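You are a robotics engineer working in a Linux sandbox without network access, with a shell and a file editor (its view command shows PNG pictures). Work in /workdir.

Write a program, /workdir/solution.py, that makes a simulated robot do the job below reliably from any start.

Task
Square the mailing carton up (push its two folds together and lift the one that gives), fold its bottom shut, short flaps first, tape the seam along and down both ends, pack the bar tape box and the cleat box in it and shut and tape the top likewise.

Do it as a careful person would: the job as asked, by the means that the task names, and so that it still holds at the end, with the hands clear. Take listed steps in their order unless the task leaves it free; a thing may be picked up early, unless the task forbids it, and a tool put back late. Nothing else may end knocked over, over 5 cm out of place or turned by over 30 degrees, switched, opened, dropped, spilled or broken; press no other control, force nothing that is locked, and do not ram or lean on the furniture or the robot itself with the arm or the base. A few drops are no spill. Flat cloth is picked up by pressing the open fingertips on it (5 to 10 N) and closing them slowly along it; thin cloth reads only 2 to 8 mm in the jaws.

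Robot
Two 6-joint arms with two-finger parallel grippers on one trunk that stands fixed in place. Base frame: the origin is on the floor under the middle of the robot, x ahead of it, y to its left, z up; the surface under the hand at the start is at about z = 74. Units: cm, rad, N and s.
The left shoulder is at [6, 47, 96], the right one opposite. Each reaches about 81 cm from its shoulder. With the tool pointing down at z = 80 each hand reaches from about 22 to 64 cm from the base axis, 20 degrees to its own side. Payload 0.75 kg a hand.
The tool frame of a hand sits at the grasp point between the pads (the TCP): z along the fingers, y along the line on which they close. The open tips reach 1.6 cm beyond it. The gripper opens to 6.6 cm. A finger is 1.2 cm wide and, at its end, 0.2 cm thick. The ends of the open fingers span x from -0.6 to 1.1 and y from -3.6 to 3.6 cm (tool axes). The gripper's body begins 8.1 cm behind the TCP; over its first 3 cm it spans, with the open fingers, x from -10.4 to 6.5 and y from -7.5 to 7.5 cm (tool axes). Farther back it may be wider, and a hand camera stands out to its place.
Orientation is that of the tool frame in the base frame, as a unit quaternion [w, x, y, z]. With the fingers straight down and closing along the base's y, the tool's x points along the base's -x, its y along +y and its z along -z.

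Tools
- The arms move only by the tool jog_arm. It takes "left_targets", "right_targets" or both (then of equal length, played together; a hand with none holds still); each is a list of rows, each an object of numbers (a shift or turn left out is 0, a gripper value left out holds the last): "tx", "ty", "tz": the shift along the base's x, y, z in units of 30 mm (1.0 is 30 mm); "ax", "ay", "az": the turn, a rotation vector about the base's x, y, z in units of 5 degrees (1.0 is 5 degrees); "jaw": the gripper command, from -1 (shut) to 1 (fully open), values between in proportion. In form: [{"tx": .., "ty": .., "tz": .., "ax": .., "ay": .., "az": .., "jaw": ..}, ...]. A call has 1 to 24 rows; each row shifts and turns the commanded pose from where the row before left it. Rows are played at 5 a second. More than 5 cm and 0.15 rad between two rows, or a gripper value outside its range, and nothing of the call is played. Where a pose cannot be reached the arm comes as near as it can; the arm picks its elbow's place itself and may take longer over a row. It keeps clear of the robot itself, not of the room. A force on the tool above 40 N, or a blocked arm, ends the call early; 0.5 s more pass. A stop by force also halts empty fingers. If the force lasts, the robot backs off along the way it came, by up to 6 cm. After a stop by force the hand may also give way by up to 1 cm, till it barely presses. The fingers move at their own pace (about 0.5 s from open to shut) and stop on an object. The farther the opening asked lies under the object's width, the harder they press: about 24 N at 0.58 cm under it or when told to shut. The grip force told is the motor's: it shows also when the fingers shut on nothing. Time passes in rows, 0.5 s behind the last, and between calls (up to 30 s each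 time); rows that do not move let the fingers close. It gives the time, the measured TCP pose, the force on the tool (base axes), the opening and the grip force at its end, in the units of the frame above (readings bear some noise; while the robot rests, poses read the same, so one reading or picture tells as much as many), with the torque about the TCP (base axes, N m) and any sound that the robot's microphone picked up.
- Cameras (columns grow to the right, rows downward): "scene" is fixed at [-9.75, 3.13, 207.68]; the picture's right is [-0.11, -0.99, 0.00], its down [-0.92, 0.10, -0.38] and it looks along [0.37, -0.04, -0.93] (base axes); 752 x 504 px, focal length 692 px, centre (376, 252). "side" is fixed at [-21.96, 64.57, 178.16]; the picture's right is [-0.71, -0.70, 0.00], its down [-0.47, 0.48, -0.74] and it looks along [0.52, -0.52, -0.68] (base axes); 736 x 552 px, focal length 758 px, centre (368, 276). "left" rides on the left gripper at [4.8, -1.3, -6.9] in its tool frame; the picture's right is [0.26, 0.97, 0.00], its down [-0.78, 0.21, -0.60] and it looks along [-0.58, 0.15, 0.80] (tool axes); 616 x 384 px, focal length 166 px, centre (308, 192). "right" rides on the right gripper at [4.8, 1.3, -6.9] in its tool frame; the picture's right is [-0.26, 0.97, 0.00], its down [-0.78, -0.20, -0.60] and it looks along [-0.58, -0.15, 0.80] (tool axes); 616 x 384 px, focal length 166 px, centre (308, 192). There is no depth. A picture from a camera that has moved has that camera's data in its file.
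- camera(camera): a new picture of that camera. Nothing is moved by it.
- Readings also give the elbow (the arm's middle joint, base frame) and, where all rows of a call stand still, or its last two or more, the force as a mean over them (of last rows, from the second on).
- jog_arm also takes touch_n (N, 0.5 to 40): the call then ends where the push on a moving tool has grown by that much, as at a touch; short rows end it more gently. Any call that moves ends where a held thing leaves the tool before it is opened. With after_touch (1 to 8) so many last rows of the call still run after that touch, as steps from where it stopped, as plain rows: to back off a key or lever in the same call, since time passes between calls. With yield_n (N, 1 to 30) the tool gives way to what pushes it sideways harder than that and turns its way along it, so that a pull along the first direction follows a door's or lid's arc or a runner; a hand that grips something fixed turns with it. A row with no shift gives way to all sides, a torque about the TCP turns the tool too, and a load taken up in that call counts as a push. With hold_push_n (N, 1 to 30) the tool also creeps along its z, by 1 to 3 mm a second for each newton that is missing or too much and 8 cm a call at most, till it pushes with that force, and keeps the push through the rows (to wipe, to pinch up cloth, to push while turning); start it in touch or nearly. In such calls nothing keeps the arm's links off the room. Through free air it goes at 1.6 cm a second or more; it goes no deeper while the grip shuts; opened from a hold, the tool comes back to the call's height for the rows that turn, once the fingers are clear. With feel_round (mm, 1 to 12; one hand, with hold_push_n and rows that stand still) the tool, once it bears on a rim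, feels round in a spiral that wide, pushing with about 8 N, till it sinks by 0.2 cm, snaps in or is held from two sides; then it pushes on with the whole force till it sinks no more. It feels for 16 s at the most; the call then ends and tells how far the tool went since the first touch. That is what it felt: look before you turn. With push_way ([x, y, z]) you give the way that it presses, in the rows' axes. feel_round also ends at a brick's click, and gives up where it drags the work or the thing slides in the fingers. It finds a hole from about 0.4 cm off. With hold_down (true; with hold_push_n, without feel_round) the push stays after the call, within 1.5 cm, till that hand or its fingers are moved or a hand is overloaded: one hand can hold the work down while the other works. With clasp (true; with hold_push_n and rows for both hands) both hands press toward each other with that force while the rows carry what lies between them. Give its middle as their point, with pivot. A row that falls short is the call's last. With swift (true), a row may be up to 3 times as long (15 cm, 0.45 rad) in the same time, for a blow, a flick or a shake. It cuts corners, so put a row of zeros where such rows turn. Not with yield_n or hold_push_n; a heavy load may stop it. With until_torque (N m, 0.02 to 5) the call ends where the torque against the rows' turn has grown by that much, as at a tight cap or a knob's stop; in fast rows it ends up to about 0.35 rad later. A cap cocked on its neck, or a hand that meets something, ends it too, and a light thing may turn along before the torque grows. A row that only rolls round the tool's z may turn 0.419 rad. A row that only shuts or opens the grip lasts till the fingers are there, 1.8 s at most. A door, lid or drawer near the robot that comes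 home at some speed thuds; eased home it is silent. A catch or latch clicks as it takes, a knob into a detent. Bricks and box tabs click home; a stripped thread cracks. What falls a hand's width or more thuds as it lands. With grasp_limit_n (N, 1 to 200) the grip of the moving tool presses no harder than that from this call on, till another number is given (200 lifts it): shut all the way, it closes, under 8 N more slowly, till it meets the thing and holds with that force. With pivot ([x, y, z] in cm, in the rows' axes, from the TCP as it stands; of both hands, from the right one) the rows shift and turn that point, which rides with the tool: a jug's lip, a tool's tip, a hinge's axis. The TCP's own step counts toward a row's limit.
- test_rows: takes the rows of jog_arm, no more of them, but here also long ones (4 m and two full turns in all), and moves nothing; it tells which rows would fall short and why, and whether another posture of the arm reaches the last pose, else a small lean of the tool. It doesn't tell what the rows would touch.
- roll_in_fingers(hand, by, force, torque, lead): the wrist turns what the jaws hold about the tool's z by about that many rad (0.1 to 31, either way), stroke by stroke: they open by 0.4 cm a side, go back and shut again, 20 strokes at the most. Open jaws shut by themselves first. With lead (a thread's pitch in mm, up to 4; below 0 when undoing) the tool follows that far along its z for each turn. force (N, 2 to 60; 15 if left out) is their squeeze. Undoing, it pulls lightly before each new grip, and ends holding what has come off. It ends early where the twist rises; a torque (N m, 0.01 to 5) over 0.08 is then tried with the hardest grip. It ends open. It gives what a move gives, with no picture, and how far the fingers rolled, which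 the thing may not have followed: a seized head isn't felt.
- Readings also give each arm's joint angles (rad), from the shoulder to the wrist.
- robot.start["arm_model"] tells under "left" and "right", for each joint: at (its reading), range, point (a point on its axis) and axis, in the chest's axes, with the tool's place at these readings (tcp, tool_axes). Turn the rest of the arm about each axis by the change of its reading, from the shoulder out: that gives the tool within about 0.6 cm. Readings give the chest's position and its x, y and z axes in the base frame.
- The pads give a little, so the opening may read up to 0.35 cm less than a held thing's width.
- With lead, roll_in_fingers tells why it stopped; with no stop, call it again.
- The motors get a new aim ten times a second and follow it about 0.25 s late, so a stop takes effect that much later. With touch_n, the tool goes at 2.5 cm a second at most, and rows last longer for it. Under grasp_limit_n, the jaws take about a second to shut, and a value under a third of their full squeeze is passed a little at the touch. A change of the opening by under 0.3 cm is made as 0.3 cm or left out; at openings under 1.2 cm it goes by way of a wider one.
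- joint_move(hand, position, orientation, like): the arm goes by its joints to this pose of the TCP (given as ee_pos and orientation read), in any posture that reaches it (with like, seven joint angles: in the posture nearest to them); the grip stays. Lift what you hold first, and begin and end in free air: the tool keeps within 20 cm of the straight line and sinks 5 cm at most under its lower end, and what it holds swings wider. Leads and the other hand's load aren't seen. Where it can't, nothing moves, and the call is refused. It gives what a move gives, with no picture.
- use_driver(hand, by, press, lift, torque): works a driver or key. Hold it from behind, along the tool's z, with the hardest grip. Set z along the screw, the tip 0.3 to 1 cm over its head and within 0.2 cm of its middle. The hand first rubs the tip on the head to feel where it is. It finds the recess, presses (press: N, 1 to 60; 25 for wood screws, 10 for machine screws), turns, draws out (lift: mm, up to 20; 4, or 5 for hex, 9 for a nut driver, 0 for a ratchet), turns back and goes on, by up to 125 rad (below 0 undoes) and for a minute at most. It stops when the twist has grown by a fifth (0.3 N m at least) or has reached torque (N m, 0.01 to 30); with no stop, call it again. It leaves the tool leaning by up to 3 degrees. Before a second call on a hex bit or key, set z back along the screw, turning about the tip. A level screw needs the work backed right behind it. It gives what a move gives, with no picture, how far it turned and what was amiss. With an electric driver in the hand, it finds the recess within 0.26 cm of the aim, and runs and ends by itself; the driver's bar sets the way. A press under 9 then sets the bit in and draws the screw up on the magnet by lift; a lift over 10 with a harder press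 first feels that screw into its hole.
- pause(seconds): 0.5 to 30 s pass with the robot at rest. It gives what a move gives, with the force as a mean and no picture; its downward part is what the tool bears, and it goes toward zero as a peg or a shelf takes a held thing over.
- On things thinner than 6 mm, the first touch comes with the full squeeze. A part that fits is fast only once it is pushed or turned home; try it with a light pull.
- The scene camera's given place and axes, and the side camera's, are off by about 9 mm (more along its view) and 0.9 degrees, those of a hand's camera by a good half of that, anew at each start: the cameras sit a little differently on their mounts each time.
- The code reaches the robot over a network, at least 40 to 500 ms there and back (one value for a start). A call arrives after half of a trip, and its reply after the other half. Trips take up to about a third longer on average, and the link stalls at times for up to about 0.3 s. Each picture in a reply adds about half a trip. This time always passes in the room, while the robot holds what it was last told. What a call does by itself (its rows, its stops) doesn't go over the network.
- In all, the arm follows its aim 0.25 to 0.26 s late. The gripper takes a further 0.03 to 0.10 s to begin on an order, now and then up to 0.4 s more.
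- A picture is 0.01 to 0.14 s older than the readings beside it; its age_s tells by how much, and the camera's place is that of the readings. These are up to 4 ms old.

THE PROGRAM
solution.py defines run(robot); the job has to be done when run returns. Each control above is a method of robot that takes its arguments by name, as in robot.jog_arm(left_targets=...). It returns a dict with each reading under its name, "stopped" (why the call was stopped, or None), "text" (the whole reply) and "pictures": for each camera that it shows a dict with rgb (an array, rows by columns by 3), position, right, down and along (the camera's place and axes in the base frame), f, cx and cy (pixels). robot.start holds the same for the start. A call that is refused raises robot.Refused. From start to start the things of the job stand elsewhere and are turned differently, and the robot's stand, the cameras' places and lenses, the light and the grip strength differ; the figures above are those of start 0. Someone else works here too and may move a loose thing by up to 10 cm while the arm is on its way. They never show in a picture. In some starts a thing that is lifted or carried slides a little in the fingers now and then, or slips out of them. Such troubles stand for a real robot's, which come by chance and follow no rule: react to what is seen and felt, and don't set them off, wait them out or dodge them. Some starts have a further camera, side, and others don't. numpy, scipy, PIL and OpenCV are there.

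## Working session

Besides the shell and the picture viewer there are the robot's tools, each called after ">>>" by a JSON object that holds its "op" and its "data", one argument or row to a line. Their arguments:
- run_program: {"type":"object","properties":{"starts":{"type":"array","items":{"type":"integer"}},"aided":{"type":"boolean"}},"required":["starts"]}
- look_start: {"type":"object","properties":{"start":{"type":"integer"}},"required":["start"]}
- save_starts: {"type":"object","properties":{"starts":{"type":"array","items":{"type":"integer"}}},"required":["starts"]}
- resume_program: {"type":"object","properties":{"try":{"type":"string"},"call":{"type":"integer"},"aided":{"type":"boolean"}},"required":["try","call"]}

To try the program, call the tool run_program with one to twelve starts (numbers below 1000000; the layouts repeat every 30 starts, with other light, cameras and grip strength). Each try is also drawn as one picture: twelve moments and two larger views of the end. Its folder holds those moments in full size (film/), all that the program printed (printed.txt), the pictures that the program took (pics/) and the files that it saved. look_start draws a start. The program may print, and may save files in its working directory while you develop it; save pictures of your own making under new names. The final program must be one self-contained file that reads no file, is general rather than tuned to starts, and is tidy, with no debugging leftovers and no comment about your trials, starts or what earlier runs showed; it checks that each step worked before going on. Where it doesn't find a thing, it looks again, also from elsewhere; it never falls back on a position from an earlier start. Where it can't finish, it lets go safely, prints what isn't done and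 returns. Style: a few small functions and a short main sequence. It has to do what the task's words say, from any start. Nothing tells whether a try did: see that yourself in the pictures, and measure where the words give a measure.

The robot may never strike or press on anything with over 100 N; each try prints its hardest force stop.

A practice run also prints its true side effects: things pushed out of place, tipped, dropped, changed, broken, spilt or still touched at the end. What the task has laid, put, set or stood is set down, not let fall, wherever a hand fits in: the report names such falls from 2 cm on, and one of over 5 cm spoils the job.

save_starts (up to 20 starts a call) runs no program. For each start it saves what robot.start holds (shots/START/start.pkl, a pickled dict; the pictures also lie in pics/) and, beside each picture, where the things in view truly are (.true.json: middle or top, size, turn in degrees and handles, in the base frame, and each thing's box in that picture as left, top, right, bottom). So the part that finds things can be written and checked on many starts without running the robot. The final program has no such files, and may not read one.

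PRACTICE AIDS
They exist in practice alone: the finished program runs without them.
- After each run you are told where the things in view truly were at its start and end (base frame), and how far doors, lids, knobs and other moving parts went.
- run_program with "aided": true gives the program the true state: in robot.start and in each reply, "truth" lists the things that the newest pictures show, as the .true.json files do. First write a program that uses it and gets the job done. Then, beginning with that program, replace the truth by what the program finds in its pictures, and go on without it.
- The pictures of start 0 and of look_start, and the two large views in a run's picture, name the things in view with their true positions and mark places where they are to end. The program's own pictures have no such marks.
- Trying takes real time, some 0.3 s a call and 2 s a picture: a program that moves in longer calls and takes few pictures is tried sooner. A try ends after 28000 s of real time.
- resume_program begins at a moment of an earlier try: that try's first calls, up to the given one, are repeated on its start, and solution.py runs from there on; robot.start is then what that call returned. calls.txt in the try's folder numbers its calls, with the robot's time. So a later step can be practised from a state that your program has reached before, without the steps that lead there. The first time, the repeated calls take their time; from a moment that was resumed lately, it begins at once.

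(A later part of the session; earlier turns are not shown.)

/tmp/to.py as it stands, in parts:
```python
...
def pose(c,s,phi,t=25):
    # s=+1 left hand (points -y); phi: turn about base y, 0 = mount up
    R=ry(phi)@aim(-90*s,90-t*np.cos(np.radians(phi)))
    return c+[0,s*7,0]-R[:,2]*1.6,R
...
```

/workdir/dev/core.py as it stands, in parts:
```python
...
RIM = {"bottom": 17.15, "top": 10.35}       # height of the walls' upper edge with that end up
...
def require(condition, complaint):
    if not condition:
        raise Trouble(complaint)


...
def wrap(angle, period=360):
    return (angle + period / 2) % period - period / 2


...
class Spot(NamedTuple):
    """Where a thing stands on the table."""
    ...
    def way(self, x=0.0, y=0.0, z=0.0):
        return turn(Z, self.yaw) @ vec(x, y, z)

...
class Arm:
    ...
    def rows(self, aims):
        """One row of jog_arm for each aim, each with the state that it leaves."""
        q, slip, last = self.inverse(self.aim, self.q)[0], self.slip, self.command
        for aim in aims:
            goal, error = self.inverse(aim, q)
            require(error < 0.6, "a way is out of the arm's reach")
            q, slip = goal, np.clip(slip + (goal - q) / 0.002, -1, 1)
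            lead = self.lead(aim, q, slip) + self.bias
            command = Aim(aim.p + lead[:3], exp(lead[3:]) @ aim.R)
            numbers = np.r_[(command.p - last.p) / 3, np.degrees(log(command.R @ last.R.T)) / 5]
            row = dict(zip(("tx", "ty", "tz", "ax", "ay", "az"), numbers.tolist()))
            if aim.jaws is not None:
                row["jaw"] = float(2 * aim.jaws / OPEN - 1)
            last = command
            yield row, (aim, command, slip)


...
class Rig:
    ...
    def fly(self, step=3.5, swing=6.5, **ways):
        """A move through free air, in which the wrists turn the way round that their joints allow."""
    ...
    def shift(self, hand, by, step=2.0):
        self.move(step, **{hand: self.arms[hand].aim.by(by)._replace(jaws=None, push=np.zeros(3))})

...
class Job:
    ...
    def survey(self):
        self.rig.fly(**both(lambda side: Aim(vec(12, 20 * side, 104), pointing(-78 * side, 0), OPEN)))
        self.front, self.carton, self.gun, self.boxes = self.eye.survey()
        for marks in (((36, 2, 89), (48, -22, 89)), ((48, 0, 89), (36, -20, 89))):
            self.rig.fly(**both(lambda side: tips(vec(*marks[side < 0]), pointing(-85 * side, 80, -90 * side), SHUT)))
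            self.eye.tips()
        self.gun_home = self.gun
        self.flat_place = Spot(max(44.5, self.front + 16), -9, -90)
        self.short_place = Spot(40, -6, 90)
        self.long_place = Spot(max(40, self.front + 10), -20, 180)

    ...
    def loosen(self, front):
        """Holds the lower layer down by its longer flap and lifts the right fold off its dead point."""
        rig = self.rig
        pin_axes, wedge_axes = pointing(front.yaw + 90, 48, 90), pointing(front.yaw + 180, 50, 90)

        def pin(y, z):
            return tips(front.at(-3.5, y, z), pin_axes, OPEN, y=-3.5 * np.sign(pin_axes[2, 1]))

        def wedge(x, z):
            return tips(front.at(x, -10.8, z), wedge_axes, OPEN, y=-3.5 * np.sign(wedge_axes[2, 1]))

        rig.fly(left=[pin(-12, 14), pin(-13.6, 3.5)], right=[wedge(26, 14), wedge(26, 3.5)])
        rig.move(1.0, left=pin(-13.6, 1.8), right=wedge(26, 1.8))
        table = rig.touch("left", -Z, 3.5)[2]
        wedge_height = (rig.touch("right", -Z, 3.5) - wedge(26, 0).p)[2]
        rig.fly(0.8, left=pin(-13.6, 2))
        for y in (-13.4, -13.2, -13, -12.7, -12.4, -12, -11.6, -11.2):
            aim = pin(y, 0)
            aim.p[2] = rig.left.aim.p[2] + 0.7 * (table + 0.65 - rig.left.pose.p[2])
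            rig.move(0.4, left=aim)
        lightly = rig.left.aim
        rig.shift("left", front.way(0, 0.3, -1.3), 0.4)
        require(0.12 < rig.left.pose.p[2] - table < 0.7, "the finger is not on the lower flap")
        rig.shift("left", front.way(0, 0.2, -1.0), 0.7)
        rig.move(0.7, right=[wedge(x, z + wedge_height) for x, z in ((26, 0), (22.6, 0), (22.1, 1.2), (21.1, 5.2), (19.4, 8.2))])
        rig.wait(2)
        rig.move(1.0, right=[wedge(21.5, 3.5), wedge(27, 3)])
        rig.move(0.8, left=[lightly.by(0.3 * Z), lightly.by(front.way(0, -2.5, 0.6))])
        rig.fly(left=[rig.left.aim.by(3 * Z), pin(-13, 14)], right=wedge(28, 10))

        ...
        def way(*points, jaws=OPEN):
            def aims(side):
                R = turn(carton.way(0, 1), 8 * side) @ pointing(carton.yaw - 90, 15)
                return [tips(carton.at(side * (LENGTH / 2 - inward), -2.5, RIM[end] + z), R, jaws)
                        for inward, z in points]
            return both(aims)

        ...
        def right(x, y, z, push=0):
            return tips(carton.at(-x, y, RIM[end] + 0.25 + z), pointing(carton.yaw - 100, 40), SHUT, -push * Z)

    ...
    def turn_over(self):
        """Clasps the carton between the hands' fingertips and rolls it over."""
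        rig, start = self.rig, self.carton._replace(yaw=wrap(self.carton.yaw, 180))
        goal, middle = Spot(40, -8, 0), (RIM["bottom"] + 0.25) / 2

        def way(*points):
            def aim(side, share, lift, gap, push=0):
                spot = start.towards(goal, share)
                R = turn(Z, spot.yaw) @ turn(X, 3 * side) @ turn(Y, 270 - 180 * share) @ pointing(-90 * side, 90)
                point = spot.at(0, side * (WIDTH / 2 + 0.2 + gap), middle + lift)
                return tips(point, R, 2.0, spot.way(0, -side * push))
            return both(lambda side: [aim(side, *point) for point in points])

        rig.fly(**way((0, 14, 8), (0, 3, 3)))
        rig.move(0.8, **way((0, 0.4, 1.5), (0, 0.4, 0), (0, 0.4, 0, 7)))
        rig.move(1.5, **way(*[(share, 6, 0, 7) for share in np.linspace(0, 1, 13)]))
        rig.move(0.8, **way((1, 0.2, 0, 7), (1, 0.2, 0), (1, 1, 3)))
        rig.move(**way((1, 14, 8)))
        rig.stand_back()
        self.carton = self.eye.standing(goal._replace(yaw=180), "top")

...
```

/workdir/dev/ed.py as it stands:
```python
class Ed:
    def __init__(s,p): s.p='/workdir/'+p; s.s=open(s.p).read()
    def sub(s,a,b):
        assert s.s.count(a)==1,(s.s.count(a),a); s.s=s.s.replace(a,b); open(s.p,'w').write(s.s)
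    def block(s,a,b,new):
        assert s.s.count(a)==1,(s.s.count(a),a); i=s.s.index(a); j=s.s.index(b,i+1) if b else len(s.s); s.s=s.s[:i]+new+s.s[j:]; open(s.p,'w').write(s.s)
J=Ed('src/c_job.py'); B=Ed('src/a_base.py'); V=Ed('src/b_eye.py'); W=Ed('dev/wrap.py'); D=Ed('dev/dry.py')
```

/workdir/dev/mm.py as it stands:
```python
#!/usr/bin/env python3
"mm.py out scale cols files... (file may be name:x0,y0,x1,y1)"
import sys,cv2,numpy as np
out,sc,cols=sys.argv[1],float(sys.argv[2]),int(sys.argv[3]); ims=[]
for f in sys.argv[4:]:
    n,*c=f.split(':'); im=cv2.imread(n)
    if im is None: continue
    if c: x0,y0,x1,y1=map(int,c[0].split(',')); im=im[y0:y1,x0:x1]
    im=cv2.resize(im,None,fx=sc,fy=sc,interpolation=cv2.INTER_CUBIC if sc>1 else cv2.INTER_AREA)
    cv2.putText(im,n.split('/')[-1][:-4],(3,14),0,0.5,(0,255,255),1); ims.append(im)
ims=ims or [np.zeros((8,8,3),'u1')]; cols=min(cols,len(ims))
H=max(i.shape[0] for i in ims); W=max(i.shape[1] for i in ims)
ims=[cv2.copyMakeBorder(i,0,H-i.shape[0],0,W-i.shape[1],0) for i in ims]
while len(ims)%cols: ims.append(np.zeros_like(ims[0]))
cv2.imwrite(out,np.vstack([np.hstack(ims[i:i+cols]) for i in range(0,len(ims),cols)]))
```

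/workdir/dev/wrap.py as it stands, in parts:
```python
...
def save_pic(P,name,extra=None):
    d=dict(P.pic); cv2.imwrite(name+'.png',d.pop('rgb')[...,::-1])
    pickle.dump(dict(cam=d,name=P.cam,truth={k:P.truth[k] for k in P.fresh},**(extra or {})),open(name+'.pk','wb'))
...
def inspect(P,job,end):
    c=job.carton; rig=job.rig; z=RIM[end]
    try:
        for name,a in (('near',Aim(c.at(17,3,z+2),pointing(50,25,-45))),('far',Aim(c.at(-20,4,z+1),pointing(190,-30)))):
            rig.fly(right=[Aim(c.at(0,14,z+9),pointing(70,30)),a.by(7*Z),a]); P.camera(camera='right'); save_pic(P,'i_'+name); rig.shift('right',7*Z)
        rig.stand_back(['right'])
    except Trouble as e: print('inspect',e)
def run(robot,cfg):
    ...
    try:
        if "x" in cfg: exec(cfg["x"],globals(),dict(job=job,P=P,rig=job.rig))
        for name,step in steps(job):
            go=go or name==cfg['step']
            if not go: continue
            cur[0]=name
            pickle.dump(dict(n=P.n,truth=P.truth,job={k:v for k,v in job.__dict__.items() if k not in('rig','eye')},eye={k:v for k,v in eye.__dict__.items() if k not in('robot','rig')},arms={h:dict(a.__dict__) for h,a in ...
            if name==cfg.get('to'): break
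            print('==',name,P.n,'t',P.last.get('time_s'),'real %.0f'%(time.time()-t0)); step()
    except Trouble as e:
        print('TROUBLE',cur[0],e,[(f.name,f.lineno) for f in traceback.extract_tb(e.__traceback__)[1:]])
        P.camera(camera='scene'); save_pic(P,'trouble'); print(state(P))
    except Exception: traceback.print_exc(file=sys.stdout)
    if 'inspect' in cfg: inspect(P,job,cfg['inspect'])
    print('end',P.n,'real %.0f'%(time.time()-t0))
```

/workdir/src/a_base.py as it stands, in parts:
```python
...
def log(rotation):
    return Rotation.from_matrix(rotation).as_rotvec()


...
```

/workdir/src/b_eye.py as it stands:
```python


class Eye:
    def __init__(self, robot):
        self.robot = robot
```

>>> {"op": "resume_program", "data": {
  "try": "081_start9",
  "call": 128,
  "aided": true
}}

```text
start 9: the program ran to its end; ended at 249 s after 16 calls; force stops 0; side effects: none; picture: runs/084_start9/film.png
truly, at the start (base frame, cm): mailing carton middle [43.7, -9.6, 74.2], turned -48.0 degrees; bar tape box middle [52.0, 12.0, 76.5], turned -90.0 degrees; mailing carton inside top [40.4, -12.6, 81.3], turned -48.0 degrees; cleat box middle [41.8, 11.4, 75.5], turned -82.0 degrees; mailing carton left bottom flap middle [35.6, -13.0, 74.8], turned to 0.0 degrees (shut 90.0, open 0.0); mailing carton front bottom flap middle [37.3, -15.5, 74.2], turned to 0.0 degrees (shut 90.0, open 0.0); mailing carton left wall middle [41.7, -7.4, 74.8], turned to 2.0 degrees (shut 90.0, open 0.0); mailing carton back bottom flap middle [46.7, -25.8, 75.1], turned to 0.0 degrees (shut 90.0, open 0.0); mailing carton back wall middle [53.1, -20.0, 75.1], turned to 178.0 degrees (shut 90.0, open 0.0); mailing carton left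 top flap middle [47.8, -1.9, 74.8], turned to 0.0 degrees (shut 90.0, open 0.0); mailing carton front top flap middle [50.1, -3.8, 74.2], turned to 0.0 degrees (shut 90.0, open 0.0); mailing carton back top flap middle [59.5, -14.2, 75.1], turned to 0.0 degrees (shut 90.0, open 0.0); red tape gun middle [46.1, -50.5, 76.9], turned 11.0 degrees
truly, at the end (base frame, cm): mailing carton middle [41.9, -10.2, 74.2], turned -92.0 degrees; bar tape box middle [51.8, 27.0, 76.5], turned -89.0 degrees; cleat box middle [35.4, 27.2, 75.5], turned -89.0 degrees; mailing carton right bottom flap middle [33.4, -20.2, 81.3], turned to 0.8 degrees (shut 90.0, open 0.0); mailing carton right wall middle [41.6, -20.5, 81.4], turned to 88.8 degrees (shut 90.0, open 0.0); mailing carton back bottom flap middle [33.3, -10.2, 88.6], turned to -0.8 degrees (shut 90.0, open 0.0); red tape gun middle [46.1, -50.5, 76.9], turned 11.0 degrees; mailing carton back wall middle [41.9, -10.4, 88.5], turned to 91.2 degrees (shut 90.0, open 0.0); mailing carton right top flap middle [49.9, -20.7, 81.3], turned to 0.6 degrees (shut 90.0, open 0.0); mailing carton back top flap middle [50.5, -10.7, 88.5], turned to 0.1 degrees (shut 90.0, open 0.0); mailing carton front bottom flap middle [33.3, -9.9, 74.2], turned to 0.7 degrees (shut 90.0, open 0.0)
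truly, parts that move: mailing carton left bottom flap turns from 90 (shut) to 0 (open) degrees: 0 at the start, 0 to 0 on the way, 0 at the end; mailing carton front bottom flap turns from 90 (shut) to 0 (open) degrees: 0 at the start, 0 to 0.7 on the way, 0.7 at the end; mailing carton left wall turns from 90 (shut) to 0 (open) degrees: 2 at the start, 2 to 2 on the way, 2 at the end; mailing carton back bottom flap turns from 90 (shut) to 0 (open) degrees: 0 at the start, -0.8 to 0 on the way, -0.8 at the end; mailing carton back wall turns from 90 (shut) to 0 (open) degrees: 178 at the start, 91.2 to 178 on the way, 91.2 at the end; mailing carton left top flap turns from 90 (shut) to 0 (open) degrees: 0 at the start, 0 to 0 on the way, 0 at the end; mailing carton front top flap turns from 90 (shut) to 0 (open) degrees: 0 at the start, 0 to 0 on the way, 0 at the end; mailing carton back top flap turns from 90 (shut) to 0 (open) degrees: 0 at the start, 0 to 0.1 on the way, 0.1 at the end
```

```bash
cd /workdir && d=$(dev/last); cut -c1-200 $d/log.txt
```

```text
bottom 36 -13 170 [  6.  -9. 104.] [-11. -15. 113.]  row 1, 2 (row 1: joint 6 at its end (1 is at the shoulder); short by 0.7 cm and 0.209 rad; another 
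bottom 36 -13 190 [  6. -19. 104.] [ -7. -31. 113.]  row 1, 2 (row 1: joint 6 at its end (1 is at the shoulder); short by 0.7 cm and 0.209 rad; another 
bottom 36 -17 170 [  6. -13. 104.] [-11. -19. 113.]  row 1, 2 (row 1: joint 6 at its end (1 is at the shoulder); short by 0.7 cm and 0.209 rad; another 
bottom 36 -17 190 [  6. -23. 104.] [ -7. -35. 113.]  row 1, 2 (row 1: joint 6 at its end (1 is at the shoulder); short by 0.7 cm and 0.209 rad; another 
bottom 39 -13 170 [  9.  -9. 104.] [ -8. -15. 113.]  row 1, 2 (row 1: joint 6 at its end (1 is at the shoulder); short by 0.7 cm and 0.209 rad; another 
bottom 39 -13 190 [  9. -19. 104.] [ -4. -31. 113.]  row 1, 2 (row 1: joint 6 at its end (1 is at the shoulder); short by 0.7 cm and 0.209 rad; another 
bottom 39 -17 170 [  9. -13. 104.] [ -8. -19. 113.]  row 1, 2 (row 1: joint 6 at its end (1 is at the shoulder); short by 0.7 cm and 0.209 rad; another 
bottom 39 -17 190 [  9. -23. 104.] [ -4. -35. 113.]  row 1, 2 (row 1: joint 6 at its end (1 is at the shoulder); short by 0.7 cm and 0.209 rad; another 
top 36 -13 170 [ 6. -9. 97.] [-11. -15. 106.]  row 1, 2 (row 1: joint 6 at its end (1 is at the shoulder); short by 0.7 cm and 0.209 rad; another 
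top 36 -13 190 [  6. -19.  97.] [ -7. -31. 106.]  row 1, 2 (row 1: joint 6 at its end (1 is at the shoulder); short by 0.7 cm and 0.209 rad; another 
top 36 -17 170 [  6. -13.  97.] [-11. -19. 106.]  row 1, 2 (row 1: joint 6 at its end (1 is at the shoulder); short by 0.7 cm and 0.209 rad; another 
top 36 -17 190 [  6. -23.  97.] [ -7. -35. 106.]  row 1, 2 (row 1: joint 6 at its end (1 is at the shoulder); short by 0.7 cm and 0.209 rad; another 
top 39 -13 170 [ 9. -9. 97.] [ -8. -15. 106.]  row 1, 2 (row 1: joint 6 at its end (1 is at the shoulder); short by 0.7 cm and 0.209 rad; another 
top 39 -13 190 [  9. -19.  97.] [ -4. -31. 106.]  row 1, 2 (row 1: joint 6 at its end (1 is at the shoulder); short by 0.7 cm and 0.209 rad; another 
top 39 -17 170 [  9. -13.  97.] [ -8. -19. 106.]  row 1, 2 (row 1: joint 6 at its end (1 is at the shoulder); short by 0.7 cm and 0.209 rad; another 
top 39 -17 190 [  9. -23.  97.] [ -4. -35. 106.]  row 1, 2 (row 1: joint 6 at its end (1 is at the shoulder); short by 0.7 cm and 0.209 rad; another 
end 128 real 4
```

```bash
cd /workdir && PYTHONPATH=dev python3 - <<'E'
from ed import *
J.sub("Spot(max(40, self.front + 10), -20, 180)","Spot(max(39, self.front + 9), -16.5, 180)")
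J.sub('''        rig, start = self.rig, self.carton._replace(yaw=wrap(self.carton.yaw, 180))
''','''        rig, start = self.rig, Spot(self.carton.x, max(self.carton.y, -15), wrap(self.carton.yaw, 180))
        aside = start.y - self.carton.y
''')
J.sub('''        rig.fly(**way((0, 14, 8), (0, 3, 3)))
''','''        rig.fly(left=way((0, 14, 8), (0, 3, 3))["left"], right=way((0, 14, 8 + aside), (0, 3, 3 + aside))["right"])
''')
W.sub("print('==',name,P.n,'t',P.last.get('time_s'),'real %.0f'%(time.time()-t0)); step()","""print('==',name,P.n,'t',P.last.get('time_s'),'real %.0f'%(time.time()-t0)); step()
            if name.startswith('back') and cfg.get('inspect')=='both': inspect(P,job,'bottom' if name=='back1' else 'top')""")
W.sub("if 'inspect' in cfg: inspect","if cfg.get('inspect') in RIM: inspect")
W.sub("save_pic(P,'i_'+name)","save_pic(P,'i_'+end+'_'+name,dict(carton=c,pose=tuple(rig.right.pose[:2])))")
E
python3 dev/dry.py 0 2 5 9 13 20 33 44 2>&1 | cut -c1-170; dev/prep inspect=both
```

```text
0 dry done 230 calls 2479 rows
2 dry done 238 calls 2554 rows
5 dry done 231 calls 2450 rows
9 TROUBLE tape1 a way is out of the arm's reach [('<lambda>', 760), ('tape', 689), ('roll', 680), ('move', 248), ('rows', 190), ('req', 48)]
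9 warn ('tape:688', 'right') [ 52.76 -16.9  111.39] [ 0.42  0.8   0.2   0.46  1.88 -1.07] 0.1 0.0
9 dry done 110 calls 1137 rows
13 dry done 238 calls 2576 rows
20 dry done 229 calls 2513 rows
3 dry done 226 calls 2440 rows
14 dry done 238 calls 2580 rows
```

```bash
cd /workdir && PYTHONPATH=dev python3 - <<'E'
from ed import *
J.sub("Spot(max(39, self.front + 9), -16.5, 180)","Spot(max(38.5, self.front + 8.5), -16.5, 178)")
B.sub("require(error < 0.6,","require(error < 1.5,")
E
dev/prep inspect=both
```

```text
(no output)
```

>>> {"op": "run_program", "data": {
  "starts": [5,13,20],
  "aided": true
}}

```text
start 5: the program ran to its end; ended at 116 s after 79 calls; force stops 0; side effects: mail carton front bottom is still touched; picture: runs/085_start5/film.png
truly, at the start (base frame, cm): mailing carton middle [48.1, -11.1, 74.2], turned -92.0 degrees; bar tape box middle [52.0, 12.0, 76.5], turned -90.0 degrees; mailing carton inside top [43.6, -11.0, 81.3], turned -92.0 degrees; cleat box middle [43.2, 13.7, 75.5], turned -81.0 degrees; mailing carton left bottom flap middle [40.0, -7.8, 74.8], turned to 0.0 degrees (shut 90.0, open 0.0); mailing carton front bottom flap middle [39.5, -10.8, 74.2], turned to 0.0 degrees (shut 90.0, open 0.0); mailing carton back bottom flap middle [38.9, -24.8, 75.1], turned to 0.0 degrees (shut 90.0, open 0.0); mailing carton left wall middle [48.2, -8.1, 74.8], turned to 2.0 degrees (shut 90.0, open 0.0); mailing carton back wall middle [47.5, -25.1, 75.1], turned to 178.0 degrees (shut 90.0, open 0.0); mailing carton left top flap middle [56.5, -8.5, 74.8], turned to 0.0 degrees (shut 90.0, open 0.0); mailing carton front top flap middle [56.7, -11.5, 74.2], turned to 0.0 degrees (shut 90.0, open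 0.0); mailing carton back top flap middle [56.1, -25.5, 75.1], turned to 0.0 degrees (shut 90.0, open 0.0)
truly, at the end (base frame, cm): mailing carton middle [35.0, 39.3, 92.7], turned -23.0 degrees; bar tape box middle [51.7, 26.8, 76.5], turned -91.0 degrees; mailing carton inside top [35.4, 44.3, 99.5], turned -23.0 degrees; cleat box middle [35.4, 27.1, 75.5], turned -91.0 degrees; mailing carton left bottom flap middle [29.8, 39.7, 100.1], turned to 0.7 degrees (shut 90.0, open 0.0); mailing carton front bottom flap middle [32.0, 36.7, 100.3], turned to -2.1 degrees (shut 90.0, open 0.0); mailing carton left wall middle [32.6, 42.2, 92.7], turned to 11.9 degrees (shut 90.0, open 0.0); mailing carton back bottom flap middle [45.2, 34.5, 104.7], turned to -1.3 degrees (shut 90.0, open 0.0); mailing carton right bottom flap middle [47.7, 31.7, 104.4], turned to 1.3 degrees (shut 90.0, open 0.0); mailing carton back wall middle [48.2, 36.9, 97.0], turned to 168.1 degrees (shut 90.0, open 0.0); mailing carton left top flap middle [35.5, 44.6, 85.4], turned to 0.0 degrees (shut 90.0, open 0.0); mailing carton front top flap middle [38.0, 41.9, 85.0], turned to 0.6 degrees (shut 90.0, open 0.0); mailing carton right wall middle [50.6, 34.1, 97.0], turned to 11.9 degrees (shut 90.0, open 0.0); mailing carton back top flap middle [51.2, 39.5, 89.3], turned to 0.0 degrees (shut 90.0, open 0.0); mailing carton right top flap middle [53.4, 36.6, 89.7], turned to -0.0 degrees (shut 90.0, open 0.0); red tape gun middle [44.8, -57.0, 76.9], turned 21.0 degrees
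truly, parts that move: mailing carton left bottom flap turns from 90 (shut) to 0 (open) degrees: 0 at the start, 0 to 3.3 on the way, 0.7 at the end; mailing carton front bottom flap turns from 90 (shut) to 0 (open) degrees: 0 at the start, -2.1 to 0.2 on the way, -2.1 at the end; mailing carton back bottom flap turns from 90 (shut) to 0 (open) degrees: 0 at the start, -4.5 to 0 on the way, -1.3 at the end; mailing carton left wall turns from 90 (shut) to 0 (open) degrees: 2 at the start, 2 to 32.9 on the way, 11.9 at the end; mailing carton back wall turns from 90 (shut) to 0 (open) degrees: 178 at the start, 147.1 to 178 on the way, 168.1 at the end; mailing carton left top flap turns from 90 (shut) to 0 (open) degrees: 0 at the start, 0 to 0 on the way, 0 at the end; mailing carton front top flap turns from 90 (shut) to 0 (open) degrees: 0 at the start, 0 to 0.6 on the way, 0.6 at the end; mailing carton back top flap turns from 90 (shut) to 0 (open) degrees: 0 at the start, 0 to 0 on the way, 0 at the end

start 13: the program ran to its end; ended at 158 s after 86 calls; force stops 0; side effects: mail carton front bottom is still touched; picture: runs/085_start13/film.png
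truly, at the start (base frame, cm): mailing carton middle [51.6, -18.6, 74.2], turned -109.0 degrees; bar tape box middle [57.0, 7.0, 76.5], turned -90.0 degrees; mailing carton inside top [47.3, -17.2, 81.3], turned -109.0 degrees; cleat box middle [42.8, 5.5, 75.5], turned 169.0 degrees; mailing carton back bottom flap middle [38.9, -29.1, 75.1], turned to 0.0 degrees (shut 90.0, open 0.0); mailing carton back wall middle [47.1, -31.9, 75.1], turned to 178.0 degrees (shut 90.0, open 0.0); mailing carton front bottom flap middle [43.4, -15.9, 74.2], turned to 0.0 degrees (shut 90.0, open 0.0); mailing carton left bottom flap middle [44.7, -13.2, 74.8], turned to 0.0 degrees (shut 90.0, open 0.0); mailing carton left wall middle [52.5, -15.8, 74.8], turned to 2.0 degrees (shut 90.0, open 0.0); mailing carton back top flap middle [55.3, -34.7, 75.1], turned to 0.0 degrees (shut 90.0, open 0.0); mailing carton front top flap middle [59.7, -21.4, 74.2], turned to 0.0 degrees (shut 90.0, open 0.0); mailing carton left top flap middle [60.3, -18.4, 74.8], turned to 0.0 degrees (shut 90.0, open 0.0); red tape gun middle [52.4, -57.2, 76.9], turned 11.0 degrees
truly, at the end (base frame, cm): mailing carton middle [34.7, 39.7, 92.8], turned -24.0 degrees; bar tape box middle [51.0, 27.0, 76.5], turned -92.0 degrees; cleat box middle [35.5, 27.2, 75.5], turned 87.0 degrees; mailing carton left bottom flap middle [29.8, 39.8, 100.3], turned to 0.4 degrees (shut 90.0, open 0.0); mailing carton front bottom flap middle [31.9, 36.9, 100.5], turned to -2.1 degrees (shut 90.0, open 0.0); mailing carton left wall middle [32.4, 42.4, 92.9], turned to 11.0 degrees (shut 90.0, open 0.0); mailing carton back bottom flap middle [45.3, 34.2, 104.3], turned to -1.3 degrees (shut 90.0, open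 0.0); mailing carton right bottom flap middle [47.7, 31.6, 103.8], turned to 1.3 degrees (shut 90.0, open 0.0); mailing carton back wall middle [48.0, 36.8, 96.6], turned to 169.0 degrees (shut 90.0, open 0.0); mailing carton left top flap middle [35.0, 45.0, 85.5], turned to 0.0 degrees (shut 90.0, open 0.0); mailing carton front top flap middle [37.5, 42.4, 85.1], turned to 0.6 degrees (shut 90.0, open 0.0); mailing carton right wall middle [50.3, 34.1, 96.4], turned to 11.0 degrees (shut 90.0, open 0.0); mailing carton back top flap middle [50.8, 39.5, 88.8], turned to 0.0 degrees (shut 90.0, open 0.0); mailing carton right top flap middle [53.0, 36.6, 89.1], turned to 0.0 degrees (shut 90.0, open 0.0); red tape gun middle [52.4, -57.2, 76.9], turned 11.0 degrees
truly, parts that move: mailing carton back bottom flap turns from 90 (shut) to 0 (open) degrees: 0 at the start, -6.1 to 0 on the way, -1.3 at the end; mailing carton back wall turns from 90 (shut) to 0 (open) degrees: 178 at the start, 149.2 to 178 on the way, 169 at the end; mailing carton front bottom flap turns from 90 (shut) to 0 (open) degrees: 0 at the start, -2.1 to 0.5 on the way, -2.1 at the end; mailing carton left bottom flap turns from 90 (shut) to 0 (open) degrees: 0 at the start, 0 to 2.9 on the way, 0.4 at the end; mailing carton left wall turns from 90 (shut) to 0 (open) degrees: 2 at the start, 2 to 30.8 on the way, 11 at the end; mailing carton back top flap turns from 90 (shut) to 0 (open) degrees: 0 at the start, 0 to 0 on the way, 0 at the end; mailing carton front top flap turns from 90 (shut) to 0 (open) degrees: 0 at the start, 0 to 0.6 on the way, 0.6 at the end; mailing carton left top flap turns from 90 (shut) to 0 (open) degrees: 0 at the start, 0 to 0 on the way, 0 at the end

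start 20: the program ran to its end; ended at 161 s after 90 calls; force stops 0; side effects: mail carton front bottom is still touched; picture: runs/085_start20/film.png
truly, at the start (base frame, cm): mailing carton middle [45.1, -18.7, 74.2], turned -74.0 degrees; bar tape box middle [57.0, 7.0, 76.5], turned -90.0 degrees; mailing carton inside top [40.9, -19.9, 81.3], turned -74.0 degrees; cleat box middle [45.2, 9.9, 75.5], turned 6.0 degrees; mailing carton back bottom flap middle [40.7, -34.5, 75.1], turned to 0.0 degrees (shut 90.0, open 0.0); mailing carton back wall middle [49.0, -32.1, 75.1], turned to 178.0 degrees (shut 90.0, open 0.0); mailing carton front bottom flap middle [36.8, -21.1, 74.2], turned to 0.0 degrees (shut 90.0, open 0.0); mailing carton left bottom flap middle [36.4, -18.1, 74.8], turned to 0.0 degrees (shut 90.0, open 0.0); mailing carton right bottom flap middle [41.9, -37.3, 74.4], turned to -0.0 degrees (shut 90.0, open 0.0); mailing carton left wall middle [44.3, -15.8, 74.8], turned to 2.0 degrees (shut 90.0, open 0.0); mailing carton right wall middle [49.9, -35.0, 74.4], turned to 2.0 degrees (shut 90.0, open 0.0); mailing carton back top flap middle [57.3, -29.7, 75.1], turned to 0.0 degrees (shut 90.0, open 0.0); mailing carton front top flap middle [53.4, -16.3, 74.2], turned to 0.0 degrees (shut 90.0, open 0.0); mailing carton left top flap middle [52.2, -13.5, 74.8], turned to 0.0 degrees (shut 90.0, open 0.0); red tape gun middle [50.6, -51.9, 76.9], turned 14.0 degrees
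truly, at the end (base frame, cm): mailing carton middle [34.7, 38.9, 92.9], turned -25.0 degrees; bar tape box middle [51.3, 27.1, 76.5], turned -90.0 degrees; mailing carton inside top [35.6, 43.8, 99.7], turned -25.0 degrees; cleat box middle [35.4, 26.6, 75.5], turned -92.0 degrees; mailing carton left bottom flap middle [29.8, 39.3, 100.4], turned to 0.3 degrees (shut 90.0, open 0.0); mailing carton front bottom flap middle [31.9, 36.4, 100.7], turned to -1.7 degrees (shut 90.0, open 0.0); mailing carton left wall middle [32.5, 41.7, 93.0], turned to 10.5 degrees (shut 90.0, open 0.0); mailing carton back bottom flap middle [45.1, 33.3, 104.5], turned to -1.3 degrees (shut 90.0, open 0.0); mailing carton right bottom flap middle [47.5, 30.7, 104.1], turned to 1.2 degrees (shut 90.0, open 0.0); mailing carton back wall middle [47.9, 35.7, 96.7], turned to 169.5 degrees (shut 90.0, open 0.0); mailing carton left top flap middle [35.1, 44.0, 85.6], turned to 0.0 degrees (shut 90.0, open 0.0); mailing carton front top flap middle [37.5, 41.4, 85.2], turned to 0.7 degrees (shut 90.0, open 0.0); mailing carton right wall middle [50.2, 32.9, 96.6], turned to 10.5 degrees (shut 90.0, open 0.0); mailing carton back top flap middle [50.7, 38.2, 88.9], turned to 0.0 degrees (shut 90.0, open 0.0); red tape gun middle [50.6, -51.9, 76.9], turned 14.0 degrees
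truly, parts that move: mailing carton back bottom flap turns from 90 (shut) to 0 (open) degrees: 0 at the start, -6 to 0 on the way, -1.3 at the end; mailing carton back wall turns from 90 (shut) to 0 (open) degrees: 178 at the start, 150 to 178 on the way, 169.5 at the end; mailing carton front bottom flap turns from 90 (shut) to 0 (open) degrees: 0 at the start, -1.8 to 0.5 on the way, -1.7 at the end; mailing carton left bottom flap turns from 90 (shut) to 0 (open) degrees: 0 at the start, 0 to 3.8 on the way, 0.3 at the end; mailing carton right bottom flap turns from 90 (shut) to 0 (open) degrees: -0 at the start, -0 to 8.3 on the way, 1.2 at the end; mailing carton left wall turns from 90 (shut) to 0 (open) degrees: 2 at the start, 2 to 30 on the way, 10.5 at the end; mailing carton right wall turns from 90 (shut) to 0 (open) degrees: 2 at the start, 2 to 30 on the way, 10.5 at the end; mailing carton back top flap turns from 90 (shut) to 0 (open) degrees: 0 at the start, 0 to 0 on the way, 0 at the end
```

```bash
cd /workdir; for d in runs/085*; do echo "--- $d"; grep -v "see [0-9]* box\|survey" $d/log.txt | sed 's/box \[[^]]*\] yaw [-0-9]* //; s/^  see //' | cut -c1-130 | tr '\n' '|' | sed 's/|==/\n==/g' | sed 's/ t [0-9.]* real [0-9]*//'; echo; done
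```

```text
--- runs/085_start13
== clear 9
== lay 35|36 flat (49.3, -25.2, -109.0) tilt 0 wall 2.0 b:0,?,0,0 t:0,?,0,0|41 flat (38.8, -4.7, -123.0) tilt 0 wall 2.0 b:0,?,0,0 t:0,?,0,0|45 flat (39.5, -3.7, -93.0) tilt 0 wall 2.0 b:0,?,0,0 t:0,?,0,0|49 flat (46.8, -9.3, -83.0) tilt 0 wall 2.0 b:0,?,0,0 t:0,?,0,0
== loosen 49|50 lying ((45.9, -2.4, -83.0), 2.0) tilt 0 wall 2.0 b:0,?,0,0 t:0,?,0,0
== push 84|85 lying ((34.8, 39.7, -24.0), 11.0) tilt 66 wall 11.0 b:0,1,-2,-1 t:0,?,1,0|TROUBLE push a place is out of the arm's reach [('bend', 515), ('push_folds', 482), ('fly', 276), ('posture', 162), ('require', 38|tilt 66 wall 11.0 b:0,1,-2,-1 t:0,?,1,0|end 86 real 198|
--- runs/085_start20
== clear 9
== lay 35|36 flat (47.0, -25.4, -74.0) tilt 0 wall 2.0 b:0,-0,0,0 t:0,?,0,0|41 flat (39.4, -4.5, -73.0) tilt 0 wall 2.0 b:0,0,0,0 t:0,?,-0,0|45 flat (39.7, -4.4, -86.0) tilt 0 wall 2.0 b:0,0,0,0 t:0,?,0,0|49 flat (46.8, -8.8, -84.0) tilt 0 wall 2.0 b:0,0,0,0 t:0,?,0,0
== loosen 49|50 lying ((46.1, -1.8, -84.0), 2.0) tilt 0 wall 2.0 b:0,0,0,0 t:0,?,0,0
== push 88|89 lying ((34.8, 38.9, -25.0), 10.5) tilt 67 wall 10.5 b:0,1,-2,-1 t:0,?,1,0|TROUBLE push a place is out of the arm's reach [('bend', 515), ('push_folds', 482), ('fly', 276), ('posture', 162), ('require', 38|tilt 67 wall 10.5 b:0,1,-2,-1 t:0,?,1,0|end 90 real 197|
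--- runs/085_start5
== clear 9
== lay 35|36 flat (47.9, -18.1, -92.0) tilt 0 wall 2.0 b:0,?,0,0 t:0,?,0,0|40 flat (44.4, -8.9, -91.0) tilt 0 wall 2.0 b:0,?,0,0 t:0,?,0,0
== loosen 40|41 lying ((44.5, -1.9, -91.0), 2.0) tilt 0 wall 2.0 b:0,?,0,0 t:0,?,0,0
== push 77|78 lying ((35.0, 39.4, -23.0), 11.9) tilt 66 wall 11.9 b:1,1,-2,-1 t:0,?,1,0|TROUBLE push a place is out of the arm's reach [('bend', 515), ('push_folds', 482), ('fly', 276), ('posture', 162), ('require', 38|tilt 66 wall 11.9 b:1,1,-2,-1 t:0,?,1,0|end 79 real 148|
```

```bash
cd /workdir && grep loosen runs/085_start5/moves.txt | tail -9 | cut -c1-110; python3 dev/mm.py m.png 1 2 runs/085_start5/trouble.png runs/085_start13/trouble.png
```

```text
#67 loosen:458 L [33.6  1.8 78.1] d[-0.1 -0.   0.4] F[-4.  8.  3.] T[-0.01 -0.03  0.18] w6.59
#68 loosen:458 L [34.   1.8 78.1] d[-0.1  0.   0.4] F[-3.  8.  3.] T[-0.04  0.01  0.2 ] w6.59
#69 loosen:458 L [34.4  1.8 78.1] d[-0.1  0.1  0.4] F[-3.  9.  4.] T[-0.02  0.02  0.16] w6.59
#70 loosen:460 L [34.7  1.5 77.7] d[-0.1 -0.3  1.3] F[-5.  7. 12.] T[0.31 0.2  0.03] w6.52
#71 loosen:462 L [35.   1.  77.7] d[ 0.  -0.7  2.3] F[-6. 10. 20.] T[0.6  0.37 0.03] w6.41
#72 loosen:463 R [ 33.5 -20.9  84.7] d[ 0.1 -0.8 -0.8] F[  1.  -4. -11.] T[ 0.2  -0.04  0.09] w6.59
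#74 loosen:465 R [ 33.3 -27.6  80.7] d[ 0.   0.1 -0. ] F[ 4.  1. -2.] T[-0.11  0.05 -0.13] w6.59
#75 loosen:466 L [31.9  2.  78.4] d[-0.1  0.2  0.1] F[ 3. -9. -5.] T[ 0.11 -0.07 -0.2 ] w6.59
#76 loosen:467 L [32.8  1.7 91.4] d[ 0.1 -0.1 -0.3] F[-0. -0. -5.] T[-0.04  0.   -0.08] w6.59 R [ 33.2 -28.7  
```

View /workdir/m.png

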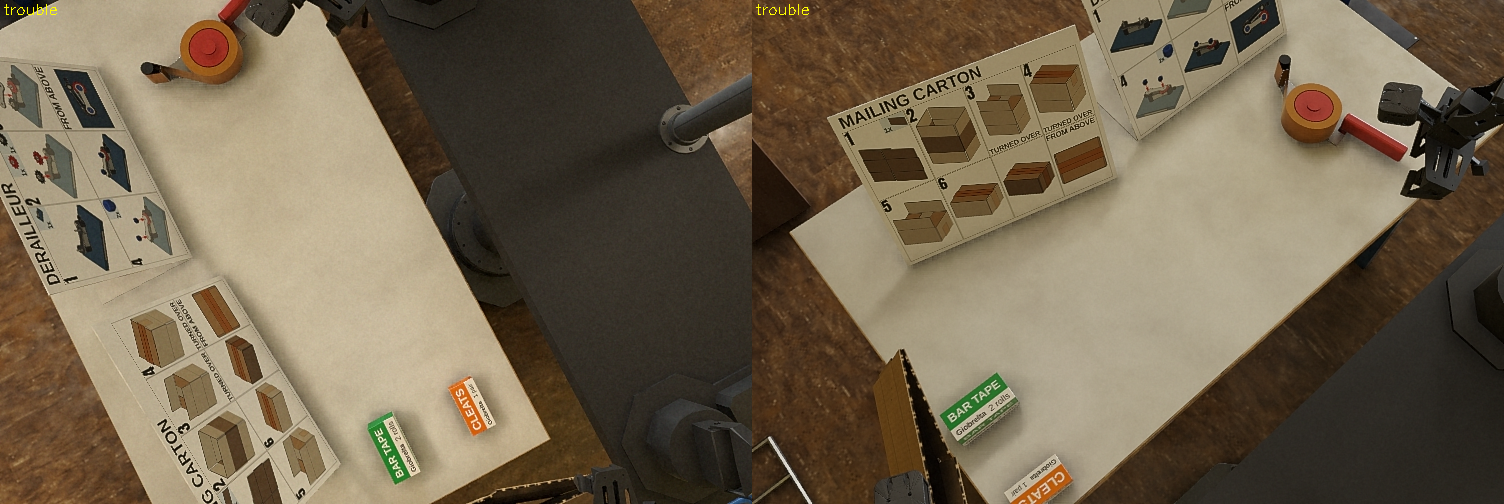

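```bash
cd /workdir && PYTHONPATH=dev python3 - <<'E'
from ed import *
J.sub('''        rig.shift("left", front.way(0, 0.2, -1.0), 0.7)
''','')
J.sub("front.way(0, 0.3, -1.3), 0.4)","front.way(0, 0.3, -1.2), 0.4)")
E
cat > dev/sum <<'E'
#!/bin/bash
for d in ${@:-$(/workdir/dev/last)}; do echo "--- $d"; grep -v "see [0-9]* box\|survey" $d/log.txt | sed 's/box \[[^]]*\] yaw [-0-9]* //; s/^  see //; s/tilt 90 //; s/tilt 0 //; s/\(flat ([^)]*)\).*/\1/; s/\(lying (([^)]*)[^)]*)\).*/\1/; s/\.0\([,)]\)/\1/g; s/, /,/g' | cut -c1-130 | tr '\n' '|' | sed 's/|==/\n==/g' | sed 's/ t [0-9.]* real [0-9]*//'; echo; done
E
chmod +x dev/sum; dev/prep from=085_start5:loosen inspect=both
```

```text
resume 085_start5 call 40
```

>>> {"op": "resume_program", "data": {
  "try": "085_start5",
  "call": 40,
  "aided": true
}}

```text
start 5: the program ran to its end; ended at 172 s after 58 calls; force stops 0; side effects: none; picture: runs/086_start5/film.png
truly, at the start (base frame, cm): mailing carton middle [48.1, -11.1, 74.2], turned -92.0 degrees; bar tape box middle [52.0, 12.0, 76.5], turned -90.0 degrees; mailing carton inside top [43.6, -11.0, 81.3], turned -92.0 degrees; cleat box middle [43.2, 13.7, 75.5], turned -81.0 degrees; mailing carton left bottom flap middle [40.0, -7.8, 74.8], turned to 0.0 degrees (shut 90.0, open 0.0); mailing carton front bottom flap middle [39.5, -10.8, 74.2], turned to 0.0 degrees (shut 90.0, open 0.0); mailing carton back bottom flap middle [38.9, -24.8, 75.1], turned to 0.0 degrees (shut 90.0, open 0.0); mailing carton left wall middle [48.2, -8.1, 74.8], turned to 2.0 degrees (shut 90.0, open 0.0); mailing carton back wall middle [47.5, -25.1, 75.1], turned to 178.0 degrees (shut 90.0, open 0.0); mailing carton left top flap middle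 [56.5, -8.5, 74.8], turned to 0.0 degrees (shut 90.0, open 0.0); mailing carton front top flap middle [56.7, -11.5, 74.2], turned to 0.0 degrees (shut 90.0, open 0.0); mailing carton back top flap middle [56.1, -25.5, 75.1], turned to 0.0 degrees (shut 90.0, open 0.0)
truly, at the end (base frame, cm): mailing carton middle [46.3, -0.4, 74.2], turned -96.0 degrees; bar tape box middle [51.7, 26.8, 76.5], turned -91.0 degrees; mailing carton inside top [41.9, 0.1, 81.3], turned -96.0 degrees; cleat box middle [35.4, 27.1, 75.5], turned -91.0 degrees; red tape gun middle [44.8, -57.0, 76.9], turned 21.0 degrees; mailing carton right bottom flap middle [36.4, -14.6, 79.0], turned to 1.1 degrees (shut 90.0, open 0.0); mailing carton back bottom flap middle [36.6, -9.7, 84.0], turned to -1.0 degrees (shut 90.0, open 0.0); mailing carton back wall middle [45.1, -10.7, 84.0], turned to 137.8 degrees (shut 90.0, open 0.0); mailing carton right top flap middle [52.8, -16.5, 78.9], turned to -0.0 degrees (shut 90.0, open 0.0); mailing carton back top flap middle [53.7, -11.6, 84.0], turned to 0.0 degrees (shut 90.0, open 0.0); mailing carton left bottom flap middle [38.7, 5.4, 79.2], turned to 0.8 degrees (shut 90.0, open 0.0)
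truly, parts that move: mailing carton left bottom flap turns from 90 (shut) to 0 (open) degrees: 0 at the start, 0 to 3.9 on the way, 0.8 at the end; mailing carton front bottom flap turns from 90 (shut) to 0 (open) degrees: 0 at the start, -1.7 to 0 on the way, 0 at the end; mailing carton back bottom flap turns from 90 (shut) to 0 (open) degrees: 0 at the start, -3.2 to 0 on the way, -1 at the end; mailing carton left wall turns from 90 (shut) to 0 (open) degrees: 2 at the start, 2 to 117.1 on the way, 42.2 at the end; mailing carton back wall turns from 90 (shut) to 0 (open) degrees: 178 at the start, 62.9 to 178 on the way, 137.8 at the end; mailing carton left top flap turns from 90 (shut) to 0 (open) degrees: 0 at the start, 0 to 0 on the way, 0 at the end; mailing carton front top flap turns from 90 (shut) to 0 (open) degrees: 0 at the start, 0 to 0.7 on the way, 0.6 at the end; mailing carton back top flap turns from 90 (shut) to 0 (open) degrees: 0 at the start, 0 to 0 on the way, 0 at the end
```

```bash
cd /workdir; dev/sum
```

```text
--- /workdir/runs/086_start5
== loosen 40|41 lying ((44.5,-1.9,-91),2)
== push 76|77 lying ((45.7,-2,-95),12.3)
== bend 86|87 lying ((46.6,-2.7,-97),64.1)
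== square 96|97 lying ((46.3,-0.4,-96),42.2)|TROUBLE square the carton is not square [('square_up',522),('require',38)]|wall 42.2 b:1,1,0,-1 t:0,-0,1,0|end 98 real 129|
```

```bash
cd /workdir && grep "overbend\|push_folds" $(dev/last)/moves.txt | cut -c1-200; dev/prep from=086:bend to=stand watch=overbend split=overbend
```

```text
#78 push_folds:481 L [46.1  9.8 78.9] d[-0.7  0.3 -0.7] F[-8.  4.  4.] T[ 0.05  0.1  -0.05] w6.59 R [ 42.8 -29.2  81.4] d[-0.5 -0.2 -0.6] F[-7. -4.  2.] T[-0.09  0.09 -0.02] w6.59
#79 push_folds:482 L [47.   9.5 76.4] d[ 0.2 -0.1  0.8] F[-11.   9.  12.] T[-0.04 -0.1   0.08] w6.48 R [ 43.5 -28.8  77. ] d[0.2 0.2 0.1] F[1. 1. 3.] T[-0.06  0.1  -0.05] w6.59
#80 push_folds:483 R [ 44.9 -21.3  84.3] d[ 0.8 -0.9  0.4] F[ -6. -15.   6.] T[0.24 0.24 0.57] w6.59
#81 push_folds:484 L [47.1 10.5 78.8] d[ 0.3  0.3 -0.2] F[1. 3. 1.] T[-0.03  0.06 -0.03] w6.59 R [45.  -9.5 85.4] d[-0.   0.3 -0.3] F[-10. -10.   2.] T[ 0.03 -0.06  0.2 ] w6.59
#83 push_folds:487 R [ 44.3 -23.4  89.7] d[ 0.5 -0.1 -0.5] F[ 0. -1. -4.] T[ 0.05 -0.07  0.01] w6.59
#84 push_folds:488 L [47.4 14.2 82.6] d[ 0.3 -0.  -0.4] F[ 9. -4. -7.] T[ 0.04 -0.05  0.05] w6.59
#88 overbend:499 L [47.5 10.3 78.8] d[-0.7  0.5 -0.7] F[-9.  3.  2.] T[ 0.08 -0.02  0.06] w6.59 R [ 41.6 -21.2  91.9] d[-0.3 -0.3 -0.7] F[-8. -5. -1.] T[ 0.03 -0.05 -0.12] w3.28
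#89 overbend:500 L [48.6  3.7 76.5] d[1.4 0.9 0.3] F[-10.  11.   9.] T[ 0.03 -0.25  0.08] w6.59
#90 overbend:501 R [ 41.2 -19.9  88.2] d[-0.6  1.  -0.3] F[2. 0. 3.] T[-0.08  0.09 -0.11] w3.28
#91 overbend:502 L [47.4  2.5 77.7] d[ 0.1 -0.4 -0.1] F[ 1. -2.  3.] T[ 0.14 -0.02  0.06] w6.59 R [ 41.8 -15.3  88.9] d[-0.7  0.5 -1. ] F[-8. -7. -0.] T[ 0.09 -0.04  0.1 ] w3.28
#92 overbend:504 L [49.2 14.8 84.4] d[ 0.5 -0.  -0.5] F[10. -4. -5.] T[0.   0.06 0.16] w6.59
#93 overbend:505 R [43.8 -5.3 84.7] d[ 0.  -0.3 -1.1] F[-10. -12.   1.] T[ 0.09 -0.02  0.07] w3.28
#95 overbend:507 R [ 42.7 -13.3  92.6] d[-0.   0.2 -0.3] F[9. 8. 0.] T[ 0.   -0.12 -0.08] w3.28
resume 086_start5 call 86
```

>>> {"op": "resume_program", "data": {
  "try": "086_start5",
  "call": 86,
  "aided": true
}}

```text
start 5: the program ran to its end; ended at 177 s after 32 calls; force stops 0; side effects: none; picture: runs/087_start5/film.png
truly, at the start (base frame, cm): mailing carton middle [48.1, -11.1, 74.2], turned -92.0 degrees; bar tape box middle [52.0, 12.0, 76.5], turned -90.0 degrees; mailing carton inside top [43.6, -11.0, 81.3], turned -92.0 degrees; cleat box middle [43.2, 13.7, 75.5], turned -81.0 degrees; mailing carton left bottom flap middle [40.0, -7.8, 74.8], turned to 0.0 degrees (shut 90.0, open 0.0); mailing carton front bottom flap middle [39.5, -10.8, 74.2], turned to 0.0 degrees (shut 90.0, open 0.0); mailing carton back bottom flap middle [38.9, -24.8, 75.1], turned to 0.0 degrees (shut 90.0, open 0.0); mailing carton left wall middle [48.2, -8.1, 74.8], turned to 2.0 degrees (shut 90.0, open 0.0); mailing carton back wall middle [47.5, -25.1, 75.1], turned to 178.0 degrees (shut 90.0, open 0.0); mailing carton left top flap middle [56.5, -8.5, 74.8], turned to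 0.0 degrees (shut 90.0, open 0.0); mailing carton front top flap middle [56.7, -11.5, 74.2], turned to 0.0 degrees (shut 90.0, open 0.0); mailing carton back top flap middle [56.1, -25.5, 75.1], turned to 0.0 degrees (shut 90.0, open 0.0)
truly, at the end (base frame, cm): bar tape box middle [51.7, 26.8, 76.5], turned -91.0 degrees; mailing carton inside top [41.4, -0.9, 81.3], turned -96.0 degrees; cleat box middle [35.4, 27.1, 75.5], turned -91.0 degrees; mailing carton right bottom flap middle [36.1, -15.7, 79.0], turned to 1.1 degrees (shut 90.0, open 0.0); mailing carton back bottom flap middle [36.2, -10.8, 84.0], turned to -1.0 degrees (shut 90.0, open 0.0); red tape gun middle [44.8, -57.0, 76.9], turned 21.0 degrees; mailing carton back wall middle [44.8, -11.7, 84.0], turned to 137.8 degrees (shut 90.0, open 0.0); mailing carton right top flap middle [52.5, -17.4, 78.9], turned to -0.0 degrees (shut 90.0, open 0.0); mailing carton back top flap middle [53.4, -12.6, 84.0], turned to 0.0 degrees (shut 90.0, open 0.0); mailing carton left bottom flap middle [38.1, 4.3, 79.2], turned to 0.8 degrees (shut 90.0, open 0.0)
truly, parts that move: mailing carton left bottom flap turns from 90 (shut) to 0 (open) degrees: 0 at the start, 0 to 3.9 on the way, 0.8 at the end; mailing carton front bottom flap turns from 90 (shut) to 0 (open) degrees: 0 at the start, -1.7 to 0 on the way, 0 at the end; mailing carton back bottom flap turns from 90 (shut) to 0 (open) degrees: 0 at the start, -3.2 to 0 on the way, -1 at the end; mailing carton left wall turns from 90 (shut) to 0 (open) degrees: 2 at the start, 2 to 117.1 on the way, 42.2 at the end; mailing carton back wall turns from 90 (shut) to 0 (open) degrees: 178 at the start, 62.9 to 178 on the way, 137.8 at the end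; mailing carton left top flap turns from 90 (shut) to 0 (open) degrees: 0 at the start, 0 to 0 on the way, 0 at the end; mailing carton front top flap turns from 90 (shut) to 0 (open) degrees: 0 at the start, 0 to 0.7 on the way, 0.6 at the end; mailing carton back top flap turns from 90 (shut) to 0 (open) degrees: 0 at the start, 0 to 0 on the way, 0 at the end
```

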